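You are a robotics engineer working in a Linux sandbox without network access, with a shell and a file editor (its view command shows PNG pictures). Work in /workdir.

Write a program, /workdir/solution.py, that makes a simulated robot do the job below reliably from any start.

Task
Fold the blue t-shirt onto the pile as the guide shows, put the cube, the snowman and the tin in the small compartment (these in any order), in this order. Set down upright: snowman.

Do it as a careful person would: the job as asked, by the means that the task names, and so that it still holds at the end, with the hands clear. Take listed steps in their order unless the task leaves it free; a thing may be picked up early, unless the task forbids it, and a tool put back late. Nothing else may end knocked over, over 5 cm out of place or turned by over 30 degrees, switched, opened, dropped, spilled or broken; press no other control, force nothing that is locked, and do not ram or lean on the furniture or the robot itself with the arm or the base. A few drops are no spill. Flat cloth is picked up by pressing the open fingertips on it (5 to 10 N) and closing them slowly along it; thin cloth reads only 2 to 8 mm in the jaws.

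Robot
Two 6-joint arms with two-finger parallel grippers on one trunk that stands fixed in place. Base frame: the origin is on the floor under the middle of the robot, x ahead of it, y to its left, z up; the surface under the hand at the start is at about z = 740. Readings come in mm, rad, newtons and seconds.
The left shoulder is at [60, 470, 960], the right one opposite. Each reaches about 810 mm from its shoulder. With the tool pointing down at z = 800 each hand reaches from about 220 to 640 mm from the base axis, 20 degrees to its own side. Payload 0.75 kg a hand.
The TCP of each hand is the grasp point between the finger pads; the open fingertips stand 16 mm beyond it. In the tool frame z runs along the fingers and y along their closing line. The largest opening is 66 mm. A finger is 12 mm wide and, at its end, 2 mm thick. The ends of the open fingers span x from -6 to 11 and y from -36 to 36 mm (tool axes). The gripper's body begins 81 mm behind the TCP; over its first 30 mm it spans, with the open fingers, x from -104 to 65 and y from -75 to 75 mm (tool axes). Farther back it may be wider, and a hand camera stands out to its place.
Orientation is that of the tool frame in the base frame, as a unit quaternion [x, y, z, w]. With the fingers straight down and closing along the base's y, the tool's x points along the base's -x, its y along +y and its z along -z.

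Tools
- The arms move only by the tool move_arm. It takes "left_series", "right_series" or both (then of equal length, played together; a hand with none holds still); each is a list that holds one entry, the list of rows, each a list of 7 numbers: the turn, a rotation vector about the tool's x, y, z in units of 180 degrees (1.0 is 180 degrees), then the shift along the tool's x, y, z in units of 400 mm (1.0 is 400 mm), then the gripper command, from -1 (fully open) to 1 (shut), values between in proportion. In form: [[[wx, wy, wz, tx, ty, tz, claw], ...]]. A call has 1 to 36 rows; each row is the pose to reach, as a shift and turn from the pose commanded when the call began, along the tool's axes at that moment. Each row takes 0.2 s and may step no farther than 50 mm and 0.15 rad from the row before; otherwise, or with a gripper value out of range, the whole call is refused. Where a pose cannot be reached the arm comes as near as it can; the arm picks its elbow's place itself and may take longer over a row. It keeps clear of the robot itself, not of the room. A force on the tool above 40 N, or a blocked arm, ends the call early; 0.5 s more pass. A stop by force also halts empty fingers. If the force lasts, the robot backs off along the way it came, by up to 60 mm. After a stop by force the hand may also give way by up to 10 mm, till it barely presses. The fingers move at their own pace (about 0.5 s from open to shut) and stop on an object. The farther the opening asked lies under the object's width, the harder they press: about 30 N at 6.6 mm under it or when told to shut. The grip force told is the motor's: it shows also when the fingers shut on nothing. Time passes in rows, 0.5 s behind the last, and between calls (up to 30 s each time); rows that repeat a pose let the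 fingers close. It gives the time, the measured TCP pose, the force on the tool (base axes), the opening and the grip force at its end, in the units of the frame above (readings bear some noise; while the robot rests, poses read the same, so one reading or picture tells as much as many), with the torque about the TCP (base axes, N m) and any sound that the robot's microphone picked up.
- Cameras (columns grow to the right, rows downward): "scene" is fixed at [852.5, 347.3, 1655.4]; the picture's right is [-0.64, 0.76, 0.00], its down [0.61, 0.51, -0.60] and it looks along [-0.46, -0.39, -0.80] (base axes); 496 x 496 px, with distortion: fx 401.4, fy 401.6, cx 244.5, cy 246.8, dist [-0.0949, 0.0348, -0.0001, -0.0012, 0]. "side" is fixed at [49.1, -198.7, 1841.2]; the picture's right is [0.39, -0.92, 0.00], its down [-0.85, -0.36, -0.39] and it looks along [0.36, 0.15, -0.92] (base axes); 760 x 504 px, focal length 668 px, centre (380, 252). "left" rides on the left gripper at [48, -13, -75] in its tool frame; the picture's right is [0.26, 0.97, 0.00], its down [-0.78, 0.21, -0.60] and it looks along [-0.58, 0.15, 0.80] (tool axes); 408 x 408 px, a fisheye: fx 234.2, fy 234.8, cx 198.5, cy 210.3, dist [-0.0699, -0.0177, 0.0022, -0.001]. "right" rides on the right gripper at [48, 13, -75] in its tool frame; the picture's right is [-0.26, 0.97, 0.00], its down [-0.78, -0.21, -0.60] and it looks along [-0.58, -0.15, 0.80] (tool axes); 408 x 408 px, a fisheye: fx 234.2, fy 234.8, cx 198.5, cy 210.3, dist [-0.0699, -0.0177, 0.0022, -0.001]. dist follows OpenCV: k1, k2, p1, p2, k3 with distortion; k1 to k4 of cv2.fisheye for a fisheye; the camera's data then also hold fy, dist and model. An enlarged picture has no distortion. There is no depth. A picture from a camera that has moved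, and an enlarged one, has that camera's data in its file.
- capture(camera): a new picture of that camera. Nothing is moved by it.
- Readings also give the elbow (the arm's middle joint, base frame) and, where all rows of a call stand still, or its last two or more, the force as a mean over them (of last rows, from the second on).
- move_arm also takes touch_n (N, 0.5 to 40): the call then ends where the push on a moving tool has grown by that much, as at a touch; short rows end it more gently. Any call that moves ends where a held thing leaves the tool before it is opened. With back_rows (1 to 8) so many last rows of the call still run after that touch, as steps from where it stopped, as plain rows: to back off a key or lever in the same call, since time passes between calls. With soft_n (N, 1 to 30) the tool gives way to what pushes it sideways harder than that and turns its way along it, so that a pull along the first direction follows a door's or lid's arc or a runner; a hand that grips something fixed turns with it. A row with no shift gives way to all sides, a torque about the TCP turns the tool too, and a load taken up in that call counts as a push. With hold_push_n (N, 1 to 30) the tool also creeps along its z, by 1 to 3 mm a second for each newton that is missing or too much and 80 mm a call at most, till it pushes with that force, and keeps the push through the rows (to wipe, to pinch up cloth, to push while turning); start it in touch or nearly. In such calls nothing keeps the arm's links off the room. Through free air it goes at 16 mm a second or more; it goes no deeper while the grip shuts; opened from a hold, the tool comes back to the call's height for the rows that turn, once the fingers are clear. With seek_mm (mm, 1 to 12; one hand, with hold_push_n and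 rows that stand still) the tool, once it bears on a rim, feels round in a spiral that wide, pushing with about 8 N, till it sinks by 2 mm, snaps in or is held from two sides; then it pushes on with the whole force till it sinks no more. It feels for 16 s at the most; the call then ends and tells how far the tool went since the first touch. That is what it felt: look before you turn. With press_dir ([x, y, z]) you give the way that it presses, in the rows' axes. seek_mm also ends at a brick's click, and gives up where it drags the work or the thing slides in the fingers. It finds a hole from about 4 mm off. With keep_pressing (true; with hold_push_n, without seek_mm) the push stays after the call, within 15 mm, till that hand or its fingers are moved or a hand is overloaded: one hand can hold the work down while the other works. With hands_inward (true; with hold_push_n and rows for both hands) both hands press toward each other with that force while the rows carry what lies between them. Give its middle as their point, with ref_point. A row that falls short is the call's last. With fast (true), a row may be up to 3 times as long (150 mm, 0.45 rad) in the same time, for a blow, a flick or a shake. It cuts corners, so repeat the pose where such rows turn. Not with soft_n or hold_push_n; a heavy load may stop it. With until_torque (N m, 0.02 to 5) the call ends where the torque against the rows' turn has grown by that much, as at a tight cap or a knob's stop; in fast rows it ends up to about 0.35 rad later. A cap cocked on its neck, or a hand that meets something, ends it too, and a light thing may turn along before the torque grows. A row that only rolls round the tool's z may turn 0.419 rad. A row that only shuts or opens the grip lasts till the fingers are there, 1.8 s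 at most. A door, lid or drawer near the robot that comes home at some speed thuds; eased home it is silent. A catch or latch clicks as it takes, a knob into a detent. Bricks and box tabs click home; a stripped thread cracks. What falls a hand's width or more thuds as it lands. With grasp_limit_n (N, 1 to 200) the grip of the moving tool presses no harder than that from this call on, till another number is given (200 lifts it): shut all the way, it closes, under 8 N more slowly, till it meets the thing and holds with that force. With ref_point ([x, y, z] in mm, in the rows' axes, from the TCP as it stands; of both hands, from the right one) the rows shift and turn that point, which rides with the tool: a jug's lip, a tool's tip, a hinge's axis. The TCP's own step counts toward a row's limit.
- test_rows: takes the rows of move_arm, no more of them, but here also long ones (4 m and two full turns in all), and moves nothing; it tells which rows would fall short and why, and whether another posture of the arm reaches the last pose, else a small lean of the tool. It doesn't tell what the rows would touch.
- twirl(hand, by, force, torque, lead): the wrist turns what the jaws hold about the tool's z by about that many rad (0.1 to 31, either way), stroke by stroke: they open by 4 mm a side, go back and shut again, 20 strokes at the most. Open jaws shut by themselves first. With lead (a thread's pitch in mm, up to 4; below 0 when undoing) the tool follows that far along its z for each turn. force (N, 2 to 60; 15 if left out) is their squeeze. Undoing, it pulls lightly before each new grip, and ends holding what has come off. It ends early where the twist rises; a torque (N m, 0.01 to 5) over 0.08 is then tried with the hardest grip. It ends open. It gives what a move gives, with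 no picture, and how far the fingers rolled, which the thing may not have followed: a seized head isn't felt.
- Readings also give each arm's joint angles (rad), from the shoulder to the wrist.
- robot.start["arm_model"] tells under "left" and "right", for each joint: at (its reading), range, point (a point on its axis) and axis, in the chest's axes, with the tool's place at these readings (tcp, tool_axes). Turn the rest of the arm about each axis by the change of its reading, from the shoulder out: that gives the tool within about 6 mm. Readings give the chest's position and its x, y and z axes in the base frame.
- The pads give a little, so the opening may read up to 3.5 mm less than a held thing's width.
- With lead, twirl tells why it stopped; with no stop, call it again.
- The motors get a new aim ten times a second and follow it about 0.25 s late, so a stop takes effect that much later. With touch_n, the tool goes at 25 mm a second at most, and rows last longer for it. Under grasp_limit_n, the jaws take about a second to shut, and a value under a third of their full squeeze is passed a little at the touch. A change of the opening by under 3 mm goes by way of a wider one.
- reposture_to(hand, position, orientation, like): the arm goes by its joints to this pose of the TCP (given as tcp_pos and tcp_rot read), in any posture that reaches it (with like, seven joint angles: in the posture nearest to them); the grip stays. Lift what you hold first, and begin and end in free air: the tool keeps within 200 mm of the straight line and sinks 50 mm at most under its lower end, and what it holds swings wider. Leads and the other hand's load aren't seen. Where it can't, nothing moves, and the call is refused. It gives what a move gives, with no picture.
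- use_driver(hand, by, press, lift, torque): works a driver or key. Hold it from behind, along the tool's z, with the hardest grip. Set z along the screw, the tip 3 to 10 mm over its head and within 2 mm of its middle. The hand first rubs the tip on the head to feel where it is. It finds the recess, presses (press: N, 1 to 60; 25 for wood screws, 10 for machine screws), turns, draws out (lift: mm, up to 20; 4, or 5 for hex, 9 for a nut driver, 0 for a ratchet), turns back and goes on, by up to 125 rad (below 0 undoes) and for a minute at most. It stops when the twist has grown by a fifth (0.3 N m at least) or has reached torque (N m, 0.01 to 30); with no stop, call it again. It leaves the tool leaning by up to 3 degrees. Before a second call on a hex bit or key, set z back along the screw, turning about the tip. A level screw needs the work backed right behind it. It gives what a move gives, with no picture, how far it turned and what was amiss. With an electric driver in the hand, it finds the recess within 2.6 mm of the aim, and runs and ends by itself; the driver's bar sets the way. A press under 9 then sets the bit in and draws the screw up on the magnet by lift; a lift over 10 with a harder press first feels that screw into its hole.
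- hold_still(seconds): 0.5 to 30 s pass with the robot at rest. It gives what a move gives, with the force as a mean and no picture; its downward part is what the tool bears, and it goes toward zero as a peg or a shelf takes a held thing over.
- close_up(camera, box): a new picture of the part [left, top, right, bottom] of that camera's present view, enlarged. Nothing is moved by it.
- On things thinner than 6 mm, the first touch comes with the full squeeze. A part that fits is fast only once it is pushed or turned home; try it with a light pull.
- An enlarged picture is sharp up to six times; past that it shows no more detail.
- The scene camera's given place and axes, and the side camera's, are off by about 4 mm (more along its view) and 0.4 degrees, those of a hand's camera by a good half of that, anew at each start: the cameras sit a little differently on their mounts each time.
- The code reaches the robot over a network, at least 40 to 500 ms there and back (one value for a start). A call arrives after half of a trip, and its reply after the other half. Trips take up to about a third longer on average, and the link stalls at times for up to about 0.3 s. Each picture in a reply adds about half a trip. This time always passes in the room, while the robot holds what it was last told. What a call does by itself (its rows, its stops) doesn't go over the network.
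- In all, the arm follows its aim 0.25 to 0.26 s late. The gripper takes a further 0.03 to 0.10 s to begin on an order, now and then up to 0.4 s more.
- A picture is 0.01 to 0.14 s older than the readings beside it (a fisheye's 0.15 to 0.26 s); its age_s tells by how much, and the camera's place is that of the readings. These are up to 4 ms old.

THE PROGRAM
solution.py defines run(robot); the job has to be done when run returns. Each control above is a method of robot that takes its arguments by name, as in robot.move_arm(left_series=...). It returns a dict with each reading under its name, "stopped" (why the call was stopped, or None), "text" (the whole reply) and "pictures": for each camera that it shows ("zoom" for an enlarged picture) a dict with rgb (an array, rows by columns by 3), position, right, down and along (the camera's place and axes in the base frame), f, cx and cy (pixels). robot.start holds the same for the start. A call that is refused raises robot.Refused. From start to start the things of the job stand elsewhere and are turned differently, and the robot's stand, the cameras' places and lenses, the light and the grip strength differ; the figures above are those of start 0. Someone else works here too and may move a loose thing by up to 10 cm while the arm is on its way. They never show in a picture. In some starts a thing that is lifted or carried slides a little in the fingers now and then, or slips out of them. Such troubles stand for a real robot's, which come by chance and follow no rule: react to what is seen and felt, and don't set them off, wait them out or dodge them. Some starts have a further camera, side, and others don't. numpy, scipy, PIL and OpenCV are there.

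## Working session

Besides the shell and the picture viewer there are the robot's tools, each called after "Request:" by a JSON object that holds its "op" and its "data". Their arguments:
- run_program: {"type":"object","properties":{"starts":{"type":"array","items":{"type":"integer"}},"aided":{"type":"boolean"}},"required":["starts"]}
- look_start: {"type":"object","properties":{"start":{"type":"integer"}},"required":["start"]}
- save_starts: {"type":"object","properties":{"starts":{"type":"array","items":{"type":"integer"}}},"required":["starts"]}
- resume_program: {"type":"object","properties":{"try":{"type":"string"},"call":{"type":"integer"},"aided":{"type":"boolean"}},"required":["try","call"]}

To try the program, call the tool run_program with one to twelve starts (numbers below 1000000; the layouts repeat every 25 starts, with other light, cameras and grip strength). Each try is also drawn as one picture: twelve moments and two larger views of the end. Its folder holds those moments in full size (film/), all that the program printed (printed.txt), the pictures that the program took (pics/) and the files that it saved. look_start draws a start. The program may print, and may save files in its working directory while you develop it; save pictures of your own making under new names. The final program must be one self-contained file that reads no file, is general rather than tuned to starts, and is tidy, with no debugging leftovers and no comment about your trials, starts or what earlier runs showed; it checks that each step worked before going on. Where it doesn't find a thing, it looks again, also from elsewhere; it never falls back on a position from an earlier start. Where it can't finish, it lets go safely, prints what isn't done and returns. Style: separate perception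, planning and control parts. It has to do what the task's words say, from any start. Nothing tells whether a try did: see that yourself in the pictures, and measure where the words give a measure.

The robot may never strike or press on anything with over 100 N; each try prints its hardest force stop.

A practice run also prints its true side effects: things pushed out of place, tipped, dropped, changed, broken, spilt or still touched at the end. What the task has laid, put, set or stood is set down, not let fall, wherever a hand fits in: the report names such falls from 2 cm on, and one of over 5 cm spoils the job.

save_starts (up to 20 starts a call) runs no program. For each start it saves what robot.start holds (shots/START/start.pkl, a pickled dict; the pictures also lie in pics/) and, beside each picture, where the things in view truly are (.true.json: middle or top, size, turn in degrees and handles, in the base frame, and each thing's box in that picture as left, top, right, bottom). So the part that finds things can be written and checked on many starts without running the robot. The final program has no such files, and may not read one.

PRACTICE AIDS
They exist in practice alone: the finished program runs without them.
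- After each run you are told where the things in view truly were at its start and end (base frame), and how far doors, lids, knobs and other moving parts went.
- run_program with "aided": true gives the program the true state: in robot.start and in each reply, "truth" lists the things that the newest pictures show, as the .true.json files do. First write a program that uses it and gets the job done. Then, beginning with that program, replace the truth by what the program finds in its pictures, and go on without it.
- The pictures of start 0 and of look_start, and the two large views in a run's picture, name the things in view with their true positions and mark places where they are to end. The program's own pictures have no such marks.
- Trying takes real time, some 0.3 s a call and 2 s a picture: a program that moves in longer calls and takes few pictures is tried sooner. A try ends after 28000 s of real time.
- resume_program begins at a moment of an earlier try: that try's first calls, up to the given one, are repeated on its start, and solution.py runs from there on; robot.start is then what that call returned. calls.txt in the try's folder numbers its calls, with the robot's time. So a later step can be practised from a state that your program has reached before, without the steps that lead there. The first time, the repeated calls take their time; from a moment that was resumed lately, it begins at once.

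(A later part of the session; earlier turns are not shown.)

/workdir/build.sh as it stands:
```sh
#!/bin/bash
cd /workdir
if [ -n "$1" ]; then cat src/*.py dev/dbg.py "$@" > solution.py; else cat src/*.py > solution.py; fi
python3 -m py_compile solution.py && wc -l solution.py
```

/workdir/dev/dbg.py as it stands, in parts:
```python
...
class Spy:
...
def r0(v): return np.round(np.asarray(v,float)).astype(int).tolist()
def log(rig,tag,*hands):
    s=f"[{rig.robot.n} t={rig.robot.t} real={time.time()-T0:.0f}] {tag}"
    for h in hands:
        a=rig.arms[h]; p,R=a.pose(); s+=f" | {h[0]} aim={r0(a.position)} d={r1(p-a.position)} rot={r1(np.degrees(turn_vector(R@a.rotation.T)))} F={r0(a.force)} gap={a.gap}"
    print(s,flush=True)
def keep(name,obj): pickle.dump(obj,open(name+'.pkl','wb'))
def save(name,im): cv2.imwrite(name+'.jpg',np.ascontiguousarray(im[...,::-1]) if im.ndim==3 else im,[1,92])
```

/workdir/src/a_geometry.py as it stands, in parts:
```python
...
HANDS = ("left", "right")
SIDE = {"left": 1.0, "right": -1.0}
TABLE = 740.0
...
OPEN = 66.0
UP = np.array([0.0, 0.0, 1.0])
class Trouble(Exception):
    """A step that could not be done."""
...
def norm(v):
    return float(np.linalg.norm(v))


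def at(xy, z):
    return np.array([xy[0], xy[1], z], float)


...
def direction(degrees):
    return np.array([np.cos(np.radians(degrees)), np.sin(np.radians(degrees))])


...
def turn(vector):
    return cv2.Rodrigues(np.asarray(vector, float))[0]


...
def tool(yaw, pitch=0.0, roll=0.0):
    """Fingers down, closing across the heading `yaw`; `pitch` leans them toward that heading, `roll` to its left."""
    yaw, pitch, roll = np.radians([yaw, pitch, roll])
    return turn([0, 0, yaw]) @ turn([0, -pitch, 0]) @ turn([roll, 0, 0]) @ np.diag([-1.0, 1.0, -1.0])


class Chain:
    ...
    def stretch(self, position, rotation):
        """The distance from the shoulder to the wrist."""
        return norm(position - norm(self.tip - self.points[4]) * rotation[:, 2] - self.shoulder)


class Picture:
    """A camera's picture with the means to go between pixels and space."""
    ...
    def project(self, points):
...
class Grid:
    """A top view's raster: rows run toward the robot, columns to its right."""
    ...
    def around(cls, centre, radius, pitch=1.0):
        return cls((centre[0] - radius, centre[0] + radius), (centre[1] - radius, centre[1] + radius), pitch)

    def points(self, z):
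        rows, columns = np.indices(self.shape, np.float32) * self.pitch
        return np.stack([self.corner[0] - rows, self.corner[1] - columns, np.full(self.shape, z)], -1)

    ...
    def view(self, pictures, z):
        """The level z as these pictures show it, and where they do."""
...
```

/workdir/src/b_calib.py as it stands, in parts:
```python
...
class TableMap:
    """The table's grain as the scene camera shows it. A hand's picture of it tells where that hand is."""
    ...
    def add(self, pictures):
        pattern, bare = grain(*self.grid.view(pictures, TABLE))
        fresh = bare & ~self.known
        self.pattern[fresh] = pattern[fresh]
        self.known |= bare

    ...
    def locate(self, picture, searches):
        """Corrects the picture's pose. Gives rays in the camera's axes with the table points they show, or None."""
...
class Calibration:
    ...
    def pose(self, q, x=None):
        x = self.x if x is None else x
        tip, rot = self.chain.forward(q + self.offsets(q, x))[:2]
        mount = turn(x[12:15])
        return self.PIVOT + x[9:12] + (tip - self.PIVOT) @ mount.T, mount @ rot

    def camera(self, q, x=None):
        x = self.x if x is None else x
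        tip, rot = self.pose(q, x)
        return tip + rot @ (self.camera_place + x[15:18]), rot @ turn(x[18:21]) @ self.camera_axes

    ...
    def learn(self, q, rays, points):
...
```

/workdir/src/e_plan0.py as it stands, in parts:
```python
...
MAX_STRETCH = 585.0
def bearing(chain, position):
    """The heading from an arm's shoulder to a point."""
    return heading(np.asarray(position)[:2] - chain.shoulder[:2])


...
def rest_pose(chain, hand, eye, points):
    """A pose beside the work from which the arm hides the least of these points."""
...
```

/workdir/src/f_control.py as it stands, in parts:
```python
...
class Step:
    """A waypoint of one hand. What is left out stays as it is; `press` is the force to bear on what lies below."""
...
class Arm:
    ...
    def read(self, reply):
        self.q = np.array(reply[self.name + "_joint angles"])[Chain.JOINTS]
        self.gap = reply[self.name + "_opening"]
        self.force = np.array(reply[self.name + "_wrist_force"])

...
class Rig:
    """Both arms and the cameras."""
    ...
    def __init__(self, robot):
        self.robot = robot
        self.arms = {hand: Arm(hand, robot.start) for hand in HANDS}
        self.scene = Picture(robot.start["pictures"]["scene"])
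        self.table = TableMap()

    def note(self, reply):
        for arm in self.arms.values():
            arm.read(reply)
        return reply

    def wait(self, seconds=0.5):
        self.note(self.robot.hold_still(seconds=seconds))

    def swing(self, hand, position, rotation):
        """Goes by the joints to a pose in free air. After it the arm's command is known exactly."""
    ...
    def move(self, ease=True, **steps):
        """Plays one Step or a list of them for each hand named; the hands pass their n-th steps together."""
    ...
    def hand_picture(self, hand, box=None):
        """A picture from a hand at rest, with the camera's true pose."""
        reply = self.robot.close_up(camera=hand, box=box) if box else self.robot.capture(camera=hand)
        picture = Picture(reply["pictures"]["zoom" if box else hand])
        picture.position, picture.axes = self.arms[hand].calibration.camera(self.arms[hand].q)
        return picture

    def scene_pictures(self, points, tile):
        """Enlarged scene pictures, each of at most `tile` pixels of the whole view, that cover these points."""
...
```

Request:
{"op": "run_program", "data": {"starts": [3,4,10,21], "aided": true}}

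```text
start 3: the program ran to its end; ended at 115 s after 90 calls; force stops 0; side effects: none; picture: runs/006_start3/film.png
truly, at the start (base frame, mm): blue baby t-shirt middle [404.0, -33.0, 760.0], its own corners (two of the hem, then the upper outer ends) [[361.0, -9.0, 741.0], [392.0, -15.0, 742.0], [343.0, 1.0, 743.0], [432.0, -88.0, 741.0]], the middle of its top edge [414.0, 36.0, 742.0], 28% lying open; cube middle [403.0, 265.0, 758.0], turned 93.0 degrees; small compartment top [555.0, -360.0, 744.0], turned -85.0 degrees; snowman middle [402.0, 355.0, 771.0], turned 91.0 degrees; tin middle [314.0, 231.0, 752.0], turned 147.0 degrees; folded teal baby t-shirt middle [393.0, -378.0, 774.0], turned -84.0 degrees; folded red baby t-shirt middle [403.0, -371.0, 754.0], turned -87.0 degrees; brown gift hamper middle [441.0, -369.0, 752.0], turned -85.0 degrees; folding guide middle [758.0, -106.0, 873.0], turned -98.0 degrees
truly, at the end (base frame, mm): blue baby t-shirt middle [404.0, -33.0, 760.0], its own corners (two of the hem, then the upper outer ends) [[361.0, -9.0, 741.0], [392.0, -15.0, 742.0], [343.0, 1.0, 743.0], [432.0, -88.0, 741.0]], the middle of its top edge [414.0, 36.0, 742.0], 28% lying open; cube middle [403.0, 265.0, 758.0], turned 93.0 degrees; small compartment top [555.0, -360.0, 744.0], turned -85.0 degrees; snowman middle [402.0, 355.0, 771.0], turned 91.0 degrees; tin middle [314.0, 231.0, 752.0], turned 147.0 degrees; folded teal baby t-shirt middle [393.0, -378.0, 774.0], turned -84.0 degrees; folded red baby t-shirt middle [403.0, -371.0, 754.0], turned -87.0 degrees; brown gift hamper middle [441.0, -369.0, 752.0], turned -85.0 degrees
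.0] cpu=0.3 settle=[0.7, 0.4, 0.3] track=[-1.0, 0.2, 0.8]
[36 t=44.6 real=60] 6 n=227 cal=[-0.4, 1.7, 0.8] [-0.6, -0.3, -0.0] cpu=0.2 settle=[-0.4, 0.9, 0.0] track=[-0.3, 1.7, 0.2]
[39 t=48.5 real=66] 7 n=291 cal=[0.4, -0.5, 0.2] [-0.0, 0.2, 0.0] cpu=0.2 settle=[0.6, -0.5, 0.7] track=[-0.7, -1.1, 1.1]
[42 t=52.0 real=70] 8 n=257 cal=[-0.9, 1.1, 0.5] [-0.1, -0.0, 0.0] cpu=0.2 settle=[-0.2, 0.5, 1.7] track=[1.5, 1.2, 0.4]
[45 t=55.2 real=75] 9 n=264 cal=[-0.9, 0.2, 0.1] [0.0, -0.3, 0.2] cpu=0.2 settle=[0.4, -0.7, 0.1] track=[3.3, 1.5, -1.5]
[48 t=58.7 real=80] 10 n=273 cal=[0.4, 0.9, 0.4] [-0.0, 0.1, -0.1] cpu=0.3 settle=[0.5, -0.7, 0.8] track=[0.2, -2.3, 0.8]
[51 t=62.2 real=85] 11 n=398 cal=[-0.1, -0.4, -0.4] [-0.2, -0.3, 0.0] cpu=0.3 settle=[-0.2, 0.2, 1.2] track=[-1.9, 0.4, -0.1]
left [-0.1, 0.2, 1.0, 0.1, 1.5, -4.7] [0.4, -2.5, -5.8] [24.1, 0.3, 1.4] [-3.4, -0.5, -1.9]
[56 t=70.5 real=97] 0 n=129 cal=[12.1, 8.3, 5.0] [2.9, -1.0, -1.1] cpu=0.3 settle=[-12.0, -8.8, -6.2] track=[-0.2, -1.9, -3.0]
[59 t=75.5 real=104] 1 n=198 cal=[-4.0, 2.2, -3.4] [-0.1, -0.6, 0.4] cpu=0.3 settle=[1.0, -1.8, 4.2] track=[1.7, -0.4, 0.5]
[62 t=80.0 real=109] 2 n=128 cal=[0.6, -1.2, 1.4] [0.1, 0.4, 0.0] cpu=0.2 settle=[-0.3, -0.1, -0.6] track=[-3.6, 1.0, -0.2]
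[65 t=83.2 real=114] 3 n=224 cal=[1.3, -0.8, 1.0] [-0.0, 0.2, -0.1] cpu=0.2 settle=[0.5, 0.9, -0.1] track=[-1.0, 2.1, -0.3]
[68 t=86.7 real=119] 4 n=178 cal=[0.6, -2.1, 0.4] [0.6, 0.3, -0.2] cpu=0.2 settle=[-0.7, 0.4, 0.9] track=[-1.1, -0.2, 1.2]
[71 t=90.1 real=124] 5 n=105 cal=[0.4, -2.4, 2.5] [0.0, 0.2, 0.1] cpu=0.2 settle=[-0.1, 1.1, 1.3] track=[0.5, 0.4, -0.7]
[74 t=94.3 real=130] 6 n=224 cal=[-0.0, 0.6, 0.8] [-0.2, -0.0, 0.0] cpu=0.2 settle=[-0.0, -0.1, 0.9] track=[-1.8, 1.6, 0.2]
[77 t=97.6 real=134] 7 n=156 cal=[-0.2, 1.0, 0.1] [-0.3, -0.6, -0.1] cpu=0.2 settle=[0.5, 0.8, -0.5] track=[0.4, -0.9, 1.6]
[80 t=101.2 real=139] 8 n=182 cal=[-1.0, -0.2, -0.6] [-0.1, -0.4, 0.3] cpu=0.2 settle=[0.3, 0.3, 0.8] track=[0.7, 0.5, 1.1]
[83 t=104.9 real=143] 9 n=253 cal=[2.4, -0.6, 0.9] [-0.1, 0.5, -0.1] cpu=0.3 settle=[-0.3, 0.0, -0.9] track=[-0.4, 0.1, 0.6]
[86 t=108.4 real=148] 10 n=167 cal=[0.4, 0.0, 0.8] [0.0, 0.2, 0.1] cpu=0.2 settle=[-0.2, -0.3, -0.6] track=[-1.0, -1.6, -2.5]
[89 t=112.1 real=153] 11 n=154 cal=[-1.6, 0.0, -0.1] [-0.1, -0.2, 0.2] cpu=0.2 settle=[0.4, -1.1, -0.3] track=[0.0, 0.3, 0.2]
right [-0.6, 1.0, -0.9, 1.9, -2.9, -0.5] [-1.2, 1.5, -0.9] [3.6, -3.2, 1.4] [1.9, 0.5, -3.4]
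/workdir/runs/006_start3 True

start 4: the program ran to its end; ended at 97 s after 91 calls; force stops 0; side effects: none; picture: runs/006_start4/film.png
truly, at the start (base frame, mm): blue baby t-shirt middle [531.0, -68.0, 760.0], its own corners (two of the hem, then the upper outer ends) [[494.0, -35.0, 741.0], [524.0, -48.0, 742.0], [480.0, -22.0, 743.0], [545.0, -129.0, 741.0]], the middle of its top edge [557.0, -4.0, 742.0], 28% lying open; cube middle [463.0, 177.0, 758.0], turned -109.0 degrees; small compartment top [596.0, -361.0, 744.0], turned -82.0 degrees; snowman middle [352.0, 106.0, 771.0], turned -91.0 degrees; tin middle [580.0, 320.0, 752.0], turned -5.0 degrees; folded teal baby t-shirt middle [436.0, -388.0, 774.0], turned -81.0 degrees; folded red baby t-shirt middle [445.0, -378.0, 754.0], turned -83.0 degrees; brown gift hamper middle [483.0, -377.0, 752.0], turned -82.0 degrees
truly, at the end (base frame, mm): blue baby t-shirt middle [531.0, -68.0, 760.0], its own corners (two of the hem, then the upper outer ends) [[494.0, -35.0, 741.0], [524.0, -48.0, 742.0], [480.0, -22.0, 743.0], [545.0, -129.0, 741.0]], the middle of its top edge [557.0, -4.0, 742.0], 28% lying open; cube middle [463.0, 177.0, 758.0], turned -109.0 degrees; small compartment top [596.0, -361.0, 744.0], turned -82.0 degrees; snowman middle [352.0, 106.0, 771.0], turned -91.0 degrees; tin middle [580.0, 320.0, 752.0], turned -5.0 degrees; folded teal baby t-shirt middle [436.0, -388.0, 774.0], turned -81.0 degrees; folded red baby t-shirt middle [445.0, -378.0, 754.0], turned -83.0 degrees; brown gift hamper middle [483.0, -377.0, 752.0], turned -82.0 degrees
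.2, 0.4, -0.1] cpu=0.3 settle=[-0.1, -0.8, 1.3] track=[-1.4, -0.2, 1.3]
[37 t=36.1 real=52] 6 n=336 cal=[-0.8, 1.0, 0.4] [-0.1, -0.1, -0.0] cpu=0.3 settle=[0.1, -0.2, 0.1] track=[-0.0, 0.8, -1.0]
[40 t=39.6 real=56] 7 n=375 cal=[0.0, -0.8, 0.6] [-0.2, 0.1, -0.1] cpu=0.3 settle=[-0.1, 0.0, -0.0] track=[1.6, 1.0, 1.6]
[43 t=42.7 real=61] 8 n=313 cal=[-0.1, 0.1, 1.2] [-0.2, -0.2, 0.1] cpu=0.3 settle=[-0.3, 0.8, -1.6] track=[0.6, 0.1, 3.5]
[46 t=45.5 real=65] 9 n=225 cal=[-0.9, 0.5, 0.4] [-0.0, -0.1, -0.0] cpu=0.2 settle=[0.4, -1.2, 0.2] track=[0.5, -0.7, 0.5]
[49 t=48.6 real=69] 10 n=294 cal=[-0.4, 0.3, 0.4] [0.1, -0.0, -0.0] cpu=0.2 settle=[0.6, -0.6, 1.0] track=[0.3, -2.5, 0.1]
[52 t=51.6 real=74] 11 n=463 cal=[-0.0, 0.8, 0.4] [-0.1, 0.0, -0.0] cpu=0.4 settle=[0.2, -0.1, 0.1] track=[-0.6, 2.0, 0.8]
left [0.8, -0.0, 0.9, -0.2, -3.1, -1.8] [-0.1, -4.7, -3.3] [-7.2, 0.2, 0.3] [3.2, 1.8, 0.6]
[57 t=57.4 real=82] 0 n=207 cal=[0.6, -10.6, 2.0] [0.0, 1.9, -6.7] cpu=0.3 settle=[-0.8, 10.8, -1.6] track=[-0.3, -0.5, -2.9]
[60 t=61.9 real=88] 1 n=286 cal=[-0.7, 2.3, 1.6] [0.5, -0.7, 0.1] cpu=0.4 settle=[-0.7, -1.1, -3.3] track=[0.7, -0.7, 1.2]
[63 t=66.1 real=94] 2 n=229 cal=[-1.5, 2.1, -0.7] [-0.4, 0.2, -0.1] cpu=0.2 settle=[2.1, 1.8, 0.3] track=[-1.2, 0.4, 2.3]
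[66 t=68.9 real=98] 3 n=220 cal=[1.0, 0.8, -0.6] [-0.4, 0.3, -0.1] cpu=0.2 settle=[0.6, 0.1, 1.5] track=[-0.5, 1.5, 0.4]
[69 t=72.0 real=104] 4 n=192 cal=[1.0, 0.6, -0.3] [-0.0, 0.6, 0.2] cpu=0.2 settle=[0.7, 0.4, 0.5] track=[0.6, 0.8, -0.2]
[72 t=75.0 real=108] 5 n=139 cal=[1.0, 1.9, 0.3] [-0.1, 0.4, 0.2] cpu=0.2 settle=[0.2, -0.6, -2.7] track=[-1.0, 1.8, 0.9]
[75 t=78.8 real=113] 6 n=281 cal=[0.0, 1.0, -0.1] [-0.2, -0.1, -0.0] cpu=0.3 settle=[0.1, 0.1, 0.7] track=[0.0, 1.4, 3.4]
[78 t=81.7 real=117] 7 n=178 cal=[1.1, -1.0, 0.2] [0.1, 0.1, 0.1] cpu=0.2 settle=[0.5, 0.9, 0.9] track=[3.3, -0.4, 1.8]
[81 t=84.9 real=121] 8 n=263 cal=[0.5, 0.8, -0.4] [-0.1, -0.2, 0.0] cpu=0.3 settle=[-0.3, -0.0, 0.1] track=[-0.7, -0.9, -0.4]
[84 t=88.3 real=126] 9 n=241 cal=[2.5, 0.0, 1.3] [-0.1, 0.3, -0.3] cpu=0.3 settle=[-0.2, -0.6, -1.4] track=[0.1, -0.8, 0.6]
[87 t=91.4 real=130] 10 n=169 cal=[0.7, 0.0, -0.5] [-0.1, 0.1, -0.0] cpu=0.2 settle=[0.0, 0.1, 0.2] track=[0.8, -1.1, -0.5]
[90 t=94.7 real=135] 11 n=250 cal=[-1.2, -1.7, 0.0] [0.0, -0.3, -0.3] cpu=0.2 settle=[-0.8, 0.5, -0.5] track=[0.1, 1.5, 1.0]
right [-0.9, 0.4, 0.6, 1.3, 1.1, 5.0] [-1.3, -5.8, 8.9] [-1.4, -11.5, -1.1] [-2.5, 0.9, 2.8]
/workdir/runs/006_start4 True

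start 10: the program ran to its end; ended at 103 s after 86 calls; force stops 0; side effects: none; picture: runs/006_start10/film.png
truly, at the start (base frame, mm): blue baby t-shirt middle [427.0, -124.0, 760.0], its own corners (two of the hem, then the upper outer ends) [[386.0, -97.0, 741.0], [417.0, -105.0, 742.0], [370.0, -86.0, 743.0], [450.0, -182.0, 741.0]], the middle of its top edge [444.0, -57.0, 742.0], 28% lying open; cube middle [530.0, 238.0, 758.0], turned 173.0 degrees; small compartment top [573.0, -389.0, 744.0], turned -94.0 degrees; snowman middle [594.0, 25.0, 771.0], turned -3.0 degrees; tin middle [321.0, 318.0, 752.0], turned -135.0 degrees; folded teal baby t-shirt middle [411.0, -383.0, 774.0], turned -93.0 degrees; folded red baby t-shirt middle [419.0, -383.0, 754.0], turned -95.0 degrees; brown gift hamper middle [459.0, -381.0, 752.0], turned -94.0 degrees
truly, at the end (base frame, mm): blue baby t-shirt middle [427.0, -124.0, 760.0], its own corners (two of the hem, then the upper outer ends) [[386.0, -97.0, 741.0], [417.0, -105.0, 742.0], [370.0, -86.0, 743.0], [450.0, -182.0, 741.0]], the middle of its top edge [444.0, -57.0, 742.0], 28% lying open; cube middle [530.0, 238.0, 758.0], turned 173.0 degrees; small compartment top [573.0, -389.0, 744.0], turned -94.0 degrees; snowman middle [594.0, 25.0, 771.0], turned -3.0 degrees; tin middle [321.0, 318.0, 752.0], turned -135.0 degrees; folded teal baby t-shirt middle [411.0, -383.0, 774.0], turned -93.0 degrees; folded red baby t-shirt middle [419.0, -383.0, 754.0], turned -95.0 degrees; brown gift hamper middle [459.0, -381.0, 752.0], turned -94.0 degrees
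0.1] cpu=0.3 settle=[0.1, -0.5, 0.2] track=[-0.8, -2.0, 0.7]
[32 t=38.5 real=51] 6 n=414 cal=[-0.1, 0.7, -0.5] [-0.1, -0.2, 0.0] cpu=0.3 settle=[0.0, -0.4, 0.5] track=[1.9, 0.9, 0.7]
[35 t=42.1 real=56] 7 n=379 cal=[0.5, -0.1, -0.4] [0.0, -0.2, 0.1] cpu=0.3 settle=[0.1, -0.2, 2.1] track=[0.0, -1.6, -0.3]
[38 t=45.3 real=60] 8 n=376 cal=[-0.2, -0.1, -0.3] [-0.0, -0.3, 0.1] cpu=0.3 settle=[-0.9, 0.4, -0.7] track=[2.3, 1.1, 0.3]
[41 t=48.3 real=64] 9 n=365 cal=[-0.0, -0.3, -0.0] [-0.1, -0.3, 0.0] cpu=0.3 settle=[-0.2, -0.5, 0.2] track=[1.8, 1.1, -0.7]
[44 t=51.5 real=69] 10 n=366 cal=[-0.8, 0.3, -0.1] [0.0, 0.0, -0.0] cpu=0.3 settle=[1.5, -0.3, 0.2] track=[0.7, -0.6, -0.4]
[47 t=54.7 real=74] 11 n=494 cal=[0.3, 0.0, -0.2] [0.0, -0.2, 0.0] cpu=0.4 settle=[0.4, -0.3, 0.9] track=[0.2, -0.1, 1.0]
left [-0.3, 0.1, 0.0, 1.6, 0.6, -1.3] [-0.1, -1.4, -0.1] [4.2, -0.8, 0.5] [3.7, -0.6, -2.8]
[52 t=63.0 real=84] 0 n=117 cal=[-1.1, -1.2, -1.8] [1.6, 1.1, 0.7] cpu=0.2 settle=[1.3, 1.1, 1.6] track=[-0.3, -1.9, -1.5]
[55 t=67.6 real=91] 1 n=232 cal=[2.5, -1.6, 0.5] [-0.2, -0.4, 0.2] cpu=0.3 settle=[-1.6, 1.4, -0.8] track=[1.6, 0.2, 1.0]
[58 t=71.7 real=96] 2 n=159 cal=[0.8, -0.5, 0.8] [-0.1, 0.1, 0.1] cpu=0.2 settle=[-1.3, -1.0, -0.9] track=[-0.9, -1.1, -0.6]
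[61 t=74.6 real=100] 3 n=216 cal=[0.9, 1.2, -0.1] [-0.2, 0.1, -0.0] cpu=0.2 settle=[0.8, -0.5, 1.1] track=[0.8, -0.0, 1.0]
[64 t=77.7 real=106] 4 n=206 cal=[-0.3, -1.2, 0.3] [0.3, -0.1, 0.0] cpu=0.2 settle=[-0.6, 0.1, -0.5] track=[0.3, -0.5, -1.6]
[67 t=80.8 real=110] 5 n=221 cal=[-0.3, -0.5, -0.1] [-0.3, 0.3, 0.2] cpu=0.2 settle=[1.1, 0.6, 2.1] track=[1.8, 2.4, 2.1]
[70 t=84.8 real=115] 6 n=255 cal=[0.3, -0.7, -0.3] [0.1, 0.1, 0.2] cpu=0.3 settle=[0.8, -0.6, -0.3] track=[0.5, 1.5, 2.0]
[73 t=87.7 real=119] 7 n=141 cal=[0.9, -0.1, 0.9] [0.2, -0.0, 0.1] cpu=0.2 settle=[-0.3, 0.2, -1.3] track=[0.6, -1.7, 1.4]
[76 t=91.0 real=124] 8 n=240 cal=[0.1, -1.0, -0.6] [0.0, -0.1, 0.1] cpu=0.2 settle=[0.3, 0.2, 0.2] track=[-0.7, 0.2, 0.3]
[79 t=94.5 real=128] 9 n=264 cal=[1.1, -0.8, -0.1] [-0.1, 0.3, 0.1] cpu=0.3 settle=[0.3, 0.6, -0.2] track=[1.8, -0.7, 0.4]
[82 t=97.6 real=133] 10 n=166 cal=[1.1, -1.1, -0.2] [0.2, 0.2, 0.1] cpu=0.2 settle=[0.1, 0.1, 0.2] track=[-0.4, -0.6, -1.4]
[85 t=100.9 real=137] 11 n=161 cal=[-0.3, 1.1, -0.1] [-0.1, -0.2, -0.1] cpu=0.2 settle=[-0.4, -0.5, -0.6] track=[0.4, 0.4, 0.6]
right [-1.0, -0.1, 0.3, 2.2, -0.4, -2.9] [0.2, 0.4, -1.7] [1.3, -1.6, 0.4] [-0.7, -0.2, -1.4]
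/workdir/runs/006_start10 True

start 21: the program ran to its end; ended at 97 s after 93 calls; force stops 0; side effects: none; picture: runs/006_start21/film.png
truly, at the start (base frame, mm): blue baby t-shirt middle [389.0, -43.0, 760.0], its own corners (two of the hem, then the upper outer ends) [[340.0, -39.0, 741.0], [371.0, -31.0, 742.0], [320.0, -37.0, 743.0], [437.0, -82.0, 741.0]], the middle of its top edge [371.0, 24.0, 742.0], 28% lying open; cube middle [561.0, 304.0, 758.0], turned -175.0 degrees; small compartment top [620.0, -287.0, 744.0], turned -69.0 degrees; snowman middle [325.0, 228.0, 771.0], turned 10.0 degrees; tin middle [344.0, 148.0, 752.0], turned 173.0 degrees; folded teal baby t-shirt middle [471.0, -350.0, 774.0], turned -68.0 degrees; folded red baby t-shirt middle [477.0, -338.0, 754.0], turned -70.0 degrees; brown gift hamper middle [514.0, -328.0, 752.0], turned -69.0 degrees
truly, at the end (base frame, mm): blue baby t-shirt middle [389.0, -43.0, 760.0], its own corners (two of the hem, then the upper outer ends) [[340.0, -39.0, 741.0], [371.0, -31.0, 742.0], [320.0, -37.0, 743.0], [437.0, -82.0, 741.0]], the middle of its top edge [371.0, 24.0, 742.0], 28% lying open; cube middle [561.0, 304.0, 758.0], turned -175.0 degrees; small compartment top [620.0, -287.0, 744.0], turned -69.0 degrees; snowman middle [325.0, 228.0, 771.0], turned 10.0 degrees; tin middle [344.0, 148.0, 752.0], turned 173.0 degrees; folded teal baby t-shirt middle [471.0, -350.0, 774.0], turned -68.0 degrees; folded red baby t-shirt middle [477.0, -338.0, 754.0], turned -70.0 degrees; brown gift hamper middle [514.0, -328.0, 752.0], turned -69.0 degrees
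, 0.3, 0.1] cpu=0.3 settle=[0.4, -0.1, 0.4] track=[-0.6, -4.0, -0.4]
[39 t=36.5 real=56] 6 n=361 cal=[-1.3, 0.4, 0.5] [-0.0, -0.2, 0.0] cpu=0.3 settle=[0.1, -0.1, -0.3] track=[2.7, 1.7, 1.5]
[42 t=39.9 real=61] 7 n=399 cal=[-0.2, 0.2, -1.2] [0.0, -0.0, -0.1] cpu=0.3 settle=[0.3, -0.4, -0.0] track=[-1.3, -1.4, 1.0]
[45 t=43.0 real=66] 8 n=306 cal=[-0.9, 0.7, -0.4] [0.1, -0.3, -0.0] cpu=0.2 settle=[-0.6, -0.7, 0.9] track=[0.7, -3.3, 2.8]
[48 t=45.8 real=70] 9 n=281 cal=[-1.0, 0.7, 0.2] [-0.0, -0.1, -0.0] cpu=0.2 settle=[0.1, -0.2, 0.1] track=[0.8, 0.4, -0.9]
[51 t=48.9 real=74] 10 n=280 cal=[-1.0, -0.1, -0.4] [0.1, -0.1, 0.0] cpu=0.3 settle=[1.2, 0.1, 0.1] track=[0.4, -0.4, -0.6]
[54 t=51.9 real=79] 11 n=501 cal=[0.7, 0.3, -0.4] [0.1, 0.1, 0.1] cpu=0.4 settle=[0.5, -0.4, 0.5] track=[-0.6, 0.3, 1.1]
left [-0.2, 0.0, -0.1, 0.8, -1.4, -1.6] [-0.5, 0.9, 2.4] [-9.8, -6.1, 2.2] [0.8, 0.2, 2.3]
[59 t=58.4 real=88] 0 n=90 cal=[-1.8, -14.3, 3.0] [-2.6, 0.2, 6.5] cpu=0.2 settle=[1.7, 13.8, -3.3] track=[-0.2, -1.9, -1.5]
[62 t=63.0 real=95] 1 n=174 cal=[-1.2, 0.4, 1.1] [0.2, 0.4, -0.3] cpu=0.3 settle=[1.6, -0.2, -2.5] track=[-0.0, 0.6, 0.3]
[65 t=67.0 real=101] 2 n=125 cal=[0.3, 0.0, 0.0] [0.1, 0.3, 0.1] cpu=0.2 settle=[0.1, 0.2, -0.5] track=[-1.4, 1.2, 0.7]
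[68 t=69.7 real=105] 3 n=224 cal=[0.7, 0.1, -0.7] [-0.2, 0.2, 0.1] cpu=0.2 settle=[0.5, 0.4, 1.3] track=[-0.3, 0.3, -1.4]
[71 t=72.7 real=110] 4 n=141 cal=[0.5, -0.3, 0.1] [0.1, 0.1, -0.0] cpu=0.2 settle=[-0.7, -0.5, 0.0] track=[-0.8, -2.2, -1.7]
[74 t=75.8 real=114] 5 n=125 cal=[-0.1, 0.4, 0.2] [0.2, 0.2, 0.1] cpu=0.2 settle=[0.7, 0.4, -2.6] track=[2.4, 3.4, 1.1]
[77 t=79.6 real=119] 6 n=224 cal=[0.4, -0.4, -0.8] [0.0, 0.0, 0.1] cpu=0.2 settle=[0.1, 0.1, -0.0] track=[-0.5, 0.9, -1.3]
[80 t=82.3 real=123] 7 n=172 cal=[1.4, -0.5, 0.0] [0.1, -0.0, 0.0] cpu=0.2 settle=[-0.1, 0.8, -0.9] track=[2.4, 1.9, 1.7]
[83 t=85.5 real=127] 8 n=192 cal=[-0.7, 0.1, -0.4] [0.0, -0.1, 0.0] cpu=0.2 settle=[0.3, 0.2, 0.4] track=[3.2, 1.0, 0.4]
[86 t=88.9 real=131] 9 n=272 cal=[1.3, -0.1, -0.4] [0.2, 0.1, 0.1] cpu=0.3 settle=[0.1, -0.1, 0.0] track=[-1.4, 2.6, 2.0]
[89 t=91.9 real=136] 10 n=153 cal=[0.9, 0.2, 0.5] [-0.0, 0.1, -0.1] cpu=0.2 settle=[-0.2, -0.2, -1.5] track=[-0.7, -1.0, -1.5]
[92 t=95.1 real=140] 11 n=73 cal=[-2.0, -0.9, -0.7] [-0.1, -0.2, -0.0] cpu=0.1 settle=[1.3, -0.1, 1.4] track=[1.6, -1.5, 2.0]
right [0.9, 0.0, -0.1, -2.5, 1.6, -4.3] [-1.2, 0.8, 5.4] [-1.5, -10.3, -0.6] [-1.0, -0.7, 1.2]
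/workdir/runs/006_start21 True
```

```bash
cd /workdir
python3 - <<'E'
import re
s=open('/workdir/dev/dbg.py').read()
s=s.replace("    print(s,flush=True)","    note(s)")
s+='''def note(*a):
    with open('log.txt','a') as f: print(*a,file=f)
def truth_shirt(rig):
    t=rig.robot.things.get('blue baby t-shirt')
    return '' if not t else f"hem={r0(t['own_corners'][:2])} sl={r0(t['own_corners'][2:])} neck={r0(t['neck'])} open={t.get('lies_open')} top={t.get('top_z')}"
def scene_shot(rig,name,c,rad):
    for cam in ('scene','side'):
        if cam not in rig.fixed: continue
        P=rig.fixed[cam]; c=np.array(c,float); u=P.project(c); k=P.focal[0]*rad/norm(c-P.position); H,W=P.rgb.shape[:2]
        try:
            r=rig.robot.close_up(camera=cam,box=[int(v) for v in (max(0,u[0]-k),max(0,u[1]-k),min(W,u[0]+k),min(H,u[1]+k))])
            im=r['pictures']['zoom']['rgb']; o=(im.shape[1]-im.shape[0])//2; save(f'{name}_{cam}',bright(im[:,o:o+im.shape[0]]))
        except Exception as e: note('no shot',e)
def bright(im): return np.clip(im*(215/np.percentile(im,97)),0,255).astype(np.uint8)
def begin(robot):
    fixed={c:Picture(p) for c,p in robot.start['pictures'].items() if c in('scene','side')}
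    rig=Rig(Spy(robot)); rig.fixed=fixed; rig.number=int(os.getcwd().split('start')[-1].split('_')[0]); return rig
'''
open('/workdir/dev/dbg.py','w').write(s)
E
cat >> src/e_plan0.py <<'E'
def reachable(chain, position, rotation):
    return chain.stretch(np.asarray(position, float), rotation) < MAX_STRETCH


def leaned(chain, position, rotation, most=45.0):
    """The rotation, pitched about its closing line just as far as the arm needs to reach the position."""
    options = [rotation @ turn([0, np.radians(sense * lean), 0]) for lean in np.arange(0, most + 1, 2.5)
               for sense in (-1, 1)]
    fitting = [option for option in options if reachable(chain, position, option)]
    return fitting[0] if fitting else min(options, key=lambda option: chain.stretch(np.asarray(position), option))


def view_pose(chain, target, height, closest=150.0):
    """A pose from which the hand's camera looks down on the target, past the fingers, as steeply as it can."""
    toward = bearing(chain, target)
    for back in np.arange(closest, 600, 10.0):
        eye = at(np.asarray(target)[:2] - back * direction(toward), TABLE + height)
        rotation = tool(toward, np.degrees(np.arctan2(back, height)) - 5)
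        position = eye - rotation @ (48, 0, -91)
        if chain.stretch(position, rotation) < MAX_STRETCH - 15:
            break
    return position, rotation


def calibration_poses(chain, hand):
    """Varied poses low over the table, from which the hand's camera sees bare wood."""
    poses = []
    for x, y, z, twist, pitch in ((400, 230, 900, 0, 0), (320, 190, 880, -65, 0), (480, 170, 890, 10, 30),
                                  (430, 110, 880, 70, 0), (330, 0, 880, -40, 25), (470, 40, 890, 20, 35),
                                  (380, 90, 870, -70, 10), (520, 260, 890, 55, 15)):
        position = np.array([x, SIDE[hand] * y, z], float)
        rotation = tool(bearing(chain, position) + SIDE[hand] * twist, pitch)
        poses.append((position, leaned(chain, position, rotation)))
    return poses


E
cat > src/g_setup.py <<'E'
# ======================================================================================================================
# The job: getting to know the table and the arms
# ======================================================================================================================

def table_points(x_range, y_range, pitch):
    return Grid(x_range, y_range, pitch).points(TABLE).reshape(-1, 3)


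def rest(rig, hand):
    """Takes a hand out of the scene camera's view of the work."""
    work = table_points((250, 700), (-550, 450), 40)
    rig.swing(hand, *rest_pose(rig.arms[hand].chain, hand, rig.scene.position, work))


def map_table(rig):
    for hand in HANDS:
        rest(rig, hand)
    pictures = rig.scene_pictures(table_points((180, 820), (-620, 680), 20), 110)
    rig.table.add(pictures)
    return pictures


def calibrate(rig, hand):
    """Shows the hand's camera the table from varied poses, and learns from that how the arm's readings are off."""
    arm = rig.arms[hand]
    poses = calibration_poses(arm.chain, hand)
    rig.swing(hand, poses[0][0] + 50 * UP, poses[0][1])
    for position, rotation in poses:
        rig.move(**{hand: Step(position, rotation)})
        rig.wait()
        first = len(arm.calibration.sightings) < 2
        sighting = rig.table.locate(rig.hand_picture(hand), (35, 12, 4) if first else (10, 4))
        if sighting:
            arm.calibration.learn(arm.q, *sighting)
            arm.position, arm.rotation = arm.calibration.pose(arm.aim_q)
    if len(arm.calibration.sightings) < 4:
        raise Trouble(f"the {hand} hand's camera does not find its place over the table")


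def hand_views(rig, hand, points, tiles=1):
    """Enlarged pictures from a hand at rest that cover these points as far as it sees them."""
    whole = rig.hand_cameras[hand]
    whole.position, whole.axes = rig.arms[hand].calibration.camera(rig.arms[hand].q)
    pixels = np.clip(whole.project(points), 8, np.array(whole.rgb.shape[1::-1]) - 8)
    low, high = pixels.min(0), pixels.max(0)
    edges = np.linspace(low[0], high[0], tiles + 1)
    return [rig.hand_picture(hand, [int(v) for v in (a - 3, low[1], b + 3, high[1])]) for a, b in zip(edges, edges[1:])]


def look_down(rig, centre, radius, height=420.0, hands=HANDS, tiles=2):
    """Both hands look down at a part of the table. Gives each one's pictures."""
    steps = {}
    for hand in hands:
        position, rotation = view_pose(rig.arms[hand].chain, centre, height, 170 if len(hands) > 1 else 0)
        steps[hand] = Step(position, rotation, OPEN)
    rig.move(**steps)
    rig.wait()
    ring = np.array([at(centre[:2] + radius * direction(a), TABLE) for a in range(0, 360, 20)])
    return [hand_views(rig, hand, ring, tiles) for hand in hands]


E
python3 - <<'E'
s=open('/workdir/src/f_control.py').read()
s=s.replace("""        self.table = TableMap()
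""","""        self.hand_cameras = {hand: Picture(robot.start["pictures"][hand]) for hand in HANDS}
        self.table = TableMap()
""")
open('/workdir/src/f_control.py','w').write(s)
E
cat > dev/e4.py <<'E'
def run(robot):
    rig=begin(robot); pics=map_table(rig); keep('map',dict(pics=[p.__dict__ for p in pics],things=rig.robot.things))
    save('map',rig.table.grid.view(pics,TABLE)[0])
    for h in HANDS:
        calibrate(rig,h); log(rig,f'cal {[len(s[1]) for s in rig.arms[h].calibration.sightings]}',h)
        rig.move(**{h:Step(*view_pose(rig.arms[h].chain,np.array([430,SIDE[h]*100]),420))})
    c=np.array(rig.robot.things['blue baby t-shirt']['centre'])
    V=look_down(rig,c,170,350); log(rig,'look',*HANDS)
    g=Grid.around(c,170,0.7); save('top',np.hstack([bright(g.view(v,750)[0]) for v in V]))
    hp=np.array(rig.robot.things['small compartment']['top'])*0.3+0.7*np.array(rig.robot.things['folded teal baby t-shirt']['centre'])
    V2=look_down(rig,hp,210,380,('right',)); g=Grid.around(hp,210,0.7); save('hamper',bright(g.view(V2[0],764)[0]))
    keep('views',dict(V=[[p.__dict__ for p in v] for v in V+V2],things=rig.robot.things))
    log(rig,'end')
E
./build.sh dev/e4.py
```

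```text
774 solution.py
```

Request:
{"op": "run_program", "data": {"starts": [3,20,22,24], "aided": true}}

```text
start 3: the program ran to its end; ended at 114 s after 76 calls; force stops 0; side effects: none; picture: runs/007_start3/film.png
truly, at the start (base frame, mm): blue baby t-shirt middle [404.0, -33.0, 760.0], its own corners (two of the hem, then the upper outer ends) [[361.0, -9.0, 741.0], [392.0, -15.0, 742.0], [343.0, 1.0, 743.0], [432.0, -88.0, 741.0]], the middle of its top edge [414.0, 36.0, 742.0], 28% lying open; cube middle [403.0, 265.0, 758.0], turned 93.0 degrees; small compartment top [555.0, -360.0, 744.0], turned -85.0 degrees; snowman middle [402.0, 355.0, 771.0], turned 91.0 degrees; tin middle [314.0, 231.0, 752.0], turned 147.0 degrees; folded teal baby t-shirt middle [393.0, -378.0, 774.0], turned -84.0 degrees; folded red baby t-shirt middle [403.0, -371.0, 754.0], turned -87.0 degrees; brown gift hamper middle [441.0, -369.0, 752.0], turned -85.0 degrees; folding guide middle [758.0, -106.0, 873.0], turned -98.0 degrees
truly, at the end (base frame, mm): blue baby t-shirt middle [404.0, -33.0, 760.0], its own corners (two of the hem, then the upper outer ends) [[361.0, -9.0, 741.0], [392.0, -15.0, 742.0], [343.0, 1.0, 743.0], [432.0, -88.0, 741.0]], the middle of its top edge [414.0, 36.0, 742.0], 28% lying open; cube middle [403.0, 265.0, 758.0], turned 93.0 degrees; small compartment top [555.0, -360.0, 744.0], turned -85.0 degrees; snowman middle [402.0, 355.0, 771.0], turned 91.0 degrees; tin middle [314.0, 231.0, 752.0], turned 147.0 degrees; folded teal baby t-shirt middle [393.0, -378.0, 774.0], turned -84.0 degrees; folded red baby t-shirt middle [403.0, -371.0, 754.0], turned -87.0 degrees; brown gift hamper middle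 [441.0, -369.0, 752.0], turned -85.0 degrees; folding guide middle [758.0, -106.0, 873.0], turned -98.0 degrees

start 20: the program ran to its end; ended at 124 s after 82 calls; force stops 0; side effects: none; picture: runs/007_start20/film.png
truly, at the start (base frame, mm): blue baby t-shirt middle [393.0, -76.0, 760.0], its own corners (two of the hem, then the upper outer ends) [[347.0, -58.0, 741.0], [379.0, -59.0, 742.0], [329.0, -50.0, 743.0], [428.0, -127.0, 741.0]], the middle of its top edge [395.0, -6.0, 742.0], 28% lying open; cube middle [380.0, 339.0, 758.0], turned -122.0 degrees; small compartment top [647.0, -418.0, 744.0], turned -94.0 degrees; snowman middle [547.0, 331.0, 771.0], turned 51.0 degrees; tin middle [518.0, 245.0, 752.0], turned -132.0 degrees; folded teal baby t-shirt middle [484.0, -412.0, 774.0], turned -93.0 degrees; folded red baby t-shirt middle [493.0, -412.0, 754.0], turned -96.0 degrees; brown gift hamper middle [533.0, -410.0, 752.0], turned -94.0 degrees; folding guide middle [750.0, 15.0, 873.0], turned -93.0 degrees
truly, at the end (base frame, mm): blue baby t-shirt middle [393.0, -76.0, 760.0], its own corners (two of the hem, then the upper outer ends) [[347.0, -58.0, 741.0], [379.0, -59.0, 742.0], [329.0, -50.0, 743.0], [428.0, -127.0, 741.0]], the middle of its top edge [395.0, -6.0, 742.0], 28% lying open; cube middle [380.0, 339.0, 758.0], turned -122.0 degrees; small compartment top [647.0, -418.0, 744.0], turned -94.0 degrees; snowman middle [547.0, 331.0, 771.0], turned 51.0 degrees; tin middle [518.0, 245.0, 752.0], turned -132.0 degrees; folded teal baby t-shirt middle [484.0, -412.0, 774.0], turned -93.0 degrees; folded red baby t-shirt middle [493.0, -412.0, 754.0], turned -96.0 degrees; brown gift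 hamper middle [533.0, -410.0, 752.0], turned -94.0 degrees

start 22: the program ran to its end; ended at 108 s after 80 calls; force stops 0; side effects: none; picture: runs/007_start22/film.png
truly, at the start (base frame, mm): blue baby t-shirt middle [345.0, -30.0, 760.0], its own corners (two of the hem, then the upper outer ends) [[296.0, -26.0, 741.0], [327.0, -18.0, 742.0], [276.0, -24.0, 743.0], [393.0, -69.0, 741.0]], the middle of its top edge [326.0, 37.0, 742.0], 28% lying open; cube middle [456.0, 418.0, 758.0], turned -3.0 degrees; small compartment top [563.0, -358.0, 744.0], turned -75.0 degrees; snowman middle [324.0, 251.0, 771.0], turned 14.0 degrees; tin middle [450.0, 270.0, 752.0], turned 132.0 degrees
truly, at the end (base frame, mm): blue baby t-shirt middle [345.0, -30.0, 760.0], its own corners (two of the hem, then the upper outer ends) [[296.0, -26.0, 741.0], [327.0, -18.0, 742.0], [276.0, -24.0, 743.0], [393.0, -69.0, 741.0]], the middle of its top edge [326.0, 37.0, 742.0], 28% lying open; cube middle [456.0, 418.0, 758.0], turned -3.0 degrees; small compartment top [563.0, -358.0, 744.0], turned -75.0 degrees; snowman middle [324.0, 251.0, 771.0], turned 14.0 degrees; tin middle [450.0, 270.0, 752.0], turned 132.0 degrees; folded teal baby t-shirt middle [408.0, -406.0, 774.0], turned -74.0 degrees; folded red baby t-shirt middle [415.0, -394.0, 754.0], turned -76.0 degrees; brown gift hamper middle [453.0, -388.0, 752.0], turned -75.0 degrees; folding guide middle [803.0, -174.0, 873.0], turned -82.0 degrees

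start 24: the program ran to its end; ended at 104 s after 81 calls; force stops 0; side effects: none; picture: runs/007_start24/film.png
truly, at the start (base frame, mm): blue baby t-shirt middle [503.0, -9.0, 760.0], its own corners (two of the hem, then the upper outer ends) [[460.0, 15.0, 741.0], [491.0, 9.0, 742.0], [443.0, 25.0, 743.0], [530.0, -65.0, 741.0]], the middle of its top edge [514.0, 60.0, 742.0], 28% lying open; cube middle [408.0, 302.0, 758.0], turned 107.0 degrees; small compartment top [558.0, -346.0, 744.0], turned -109.0 degrees; snowman middle [467.0, 260.0, 771.0], turned 90.0 degrees; tin middle [465.0, 392.0, 752.0], turned -69.0 degrees; folded teal baby t-shirt middle [402.0, -299.0, 774.0], turned -107.0 degrees; folded red baby t-shirt middle [411.0, -305.0, 754.0], turned -110.0 degrees; brown gift hamper middle [450.0, -310.0, 752.0], turned -109.0 degrees
truly, at the end (base frame, mm): blue baby t-shirt middle [503.0, -9.0, 760.0], its own corners (two of the hem, then the upper outer ends) [[460.0, 15.0, 741.0], [491.0, 9.0, 742.0], [443.0, 25.0, 743.0], [530.0, -65.0, 741.0]], the middle of its top edge [514.0, 60.0, 742.0], 28% lying open; cube middle [408.0, 302.0, 758.0], turned 107.0 degrees; small compartment top [558.0, -346.0, 744.0], turned -109.0 degrees; snowman middle [467.0, 260.0, 771.0], turned 90.0 degrees; tin middle [465.0, 392.0, 752.0], turned -69.0 degrees; folded teal baby t-shirt middle [402.0, -299.0, 774.0], turned -107.0 degrees; folded red baby t-shirt middle [411.0, -305.0, 754.0], turned -110.0 degrees; brown gift hamper middle [450.0, -310.0, 752.0], turned -109.0 degrees; folding guide middle [812.0, -146.0, 873.0], turned -99.0 degrees
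```

```bash
cd /workdir; cat runs/007_start20/log.txt; python3 -c "
import cv2,numpy as np
a=[cv2.imread(f'runs/007_start{s}/top.jpg') for s in (20,24)]
b=[cv2.resize(cv2.imread(f'runs/007_start{s}/hamper.jpg'),(485,485)) for s in (20,24)]
cv2.imwrite('tmp/m.png',np.vstack([np.hstack([x,y]) for x,y in zip(a,b)]))"
```

```text
[45 t=60.8 real=82] cal [40, 40, 40, 40, 40, 40, 40, 40] | l aim=[520, 260, 890] d=[1.6, -1.1, 0.6] rot=[-0.0, -0.5, -0.3] F=[-4, 3, 1] gap=65.9
[71 t=110.3 real=137] cal [40, 40, 40, 40, 40, 40, 40, 40] | r aim=[520, -260, 890] d=[1.3, 0.7, 0.9] rot=[-0.3, -0.2, 0.2] F=[-6, -4, 0] gap=65.9
[78 t=117.5 real=147] look | l aim=[345, 3, 1022] d=[0.7, -1.4, 1.6] rot=[-0.2, -0.4, -0.3] F=[-3, 6, -2] gap=65.9 | r aim=[333, -147, 1022] d=[1.7, -0.0, 2.7] rot=[0.4, -0.5, 0.1] F=[4, 3, 1] gap=65.9
[82 t=123.3 real=153] end
```

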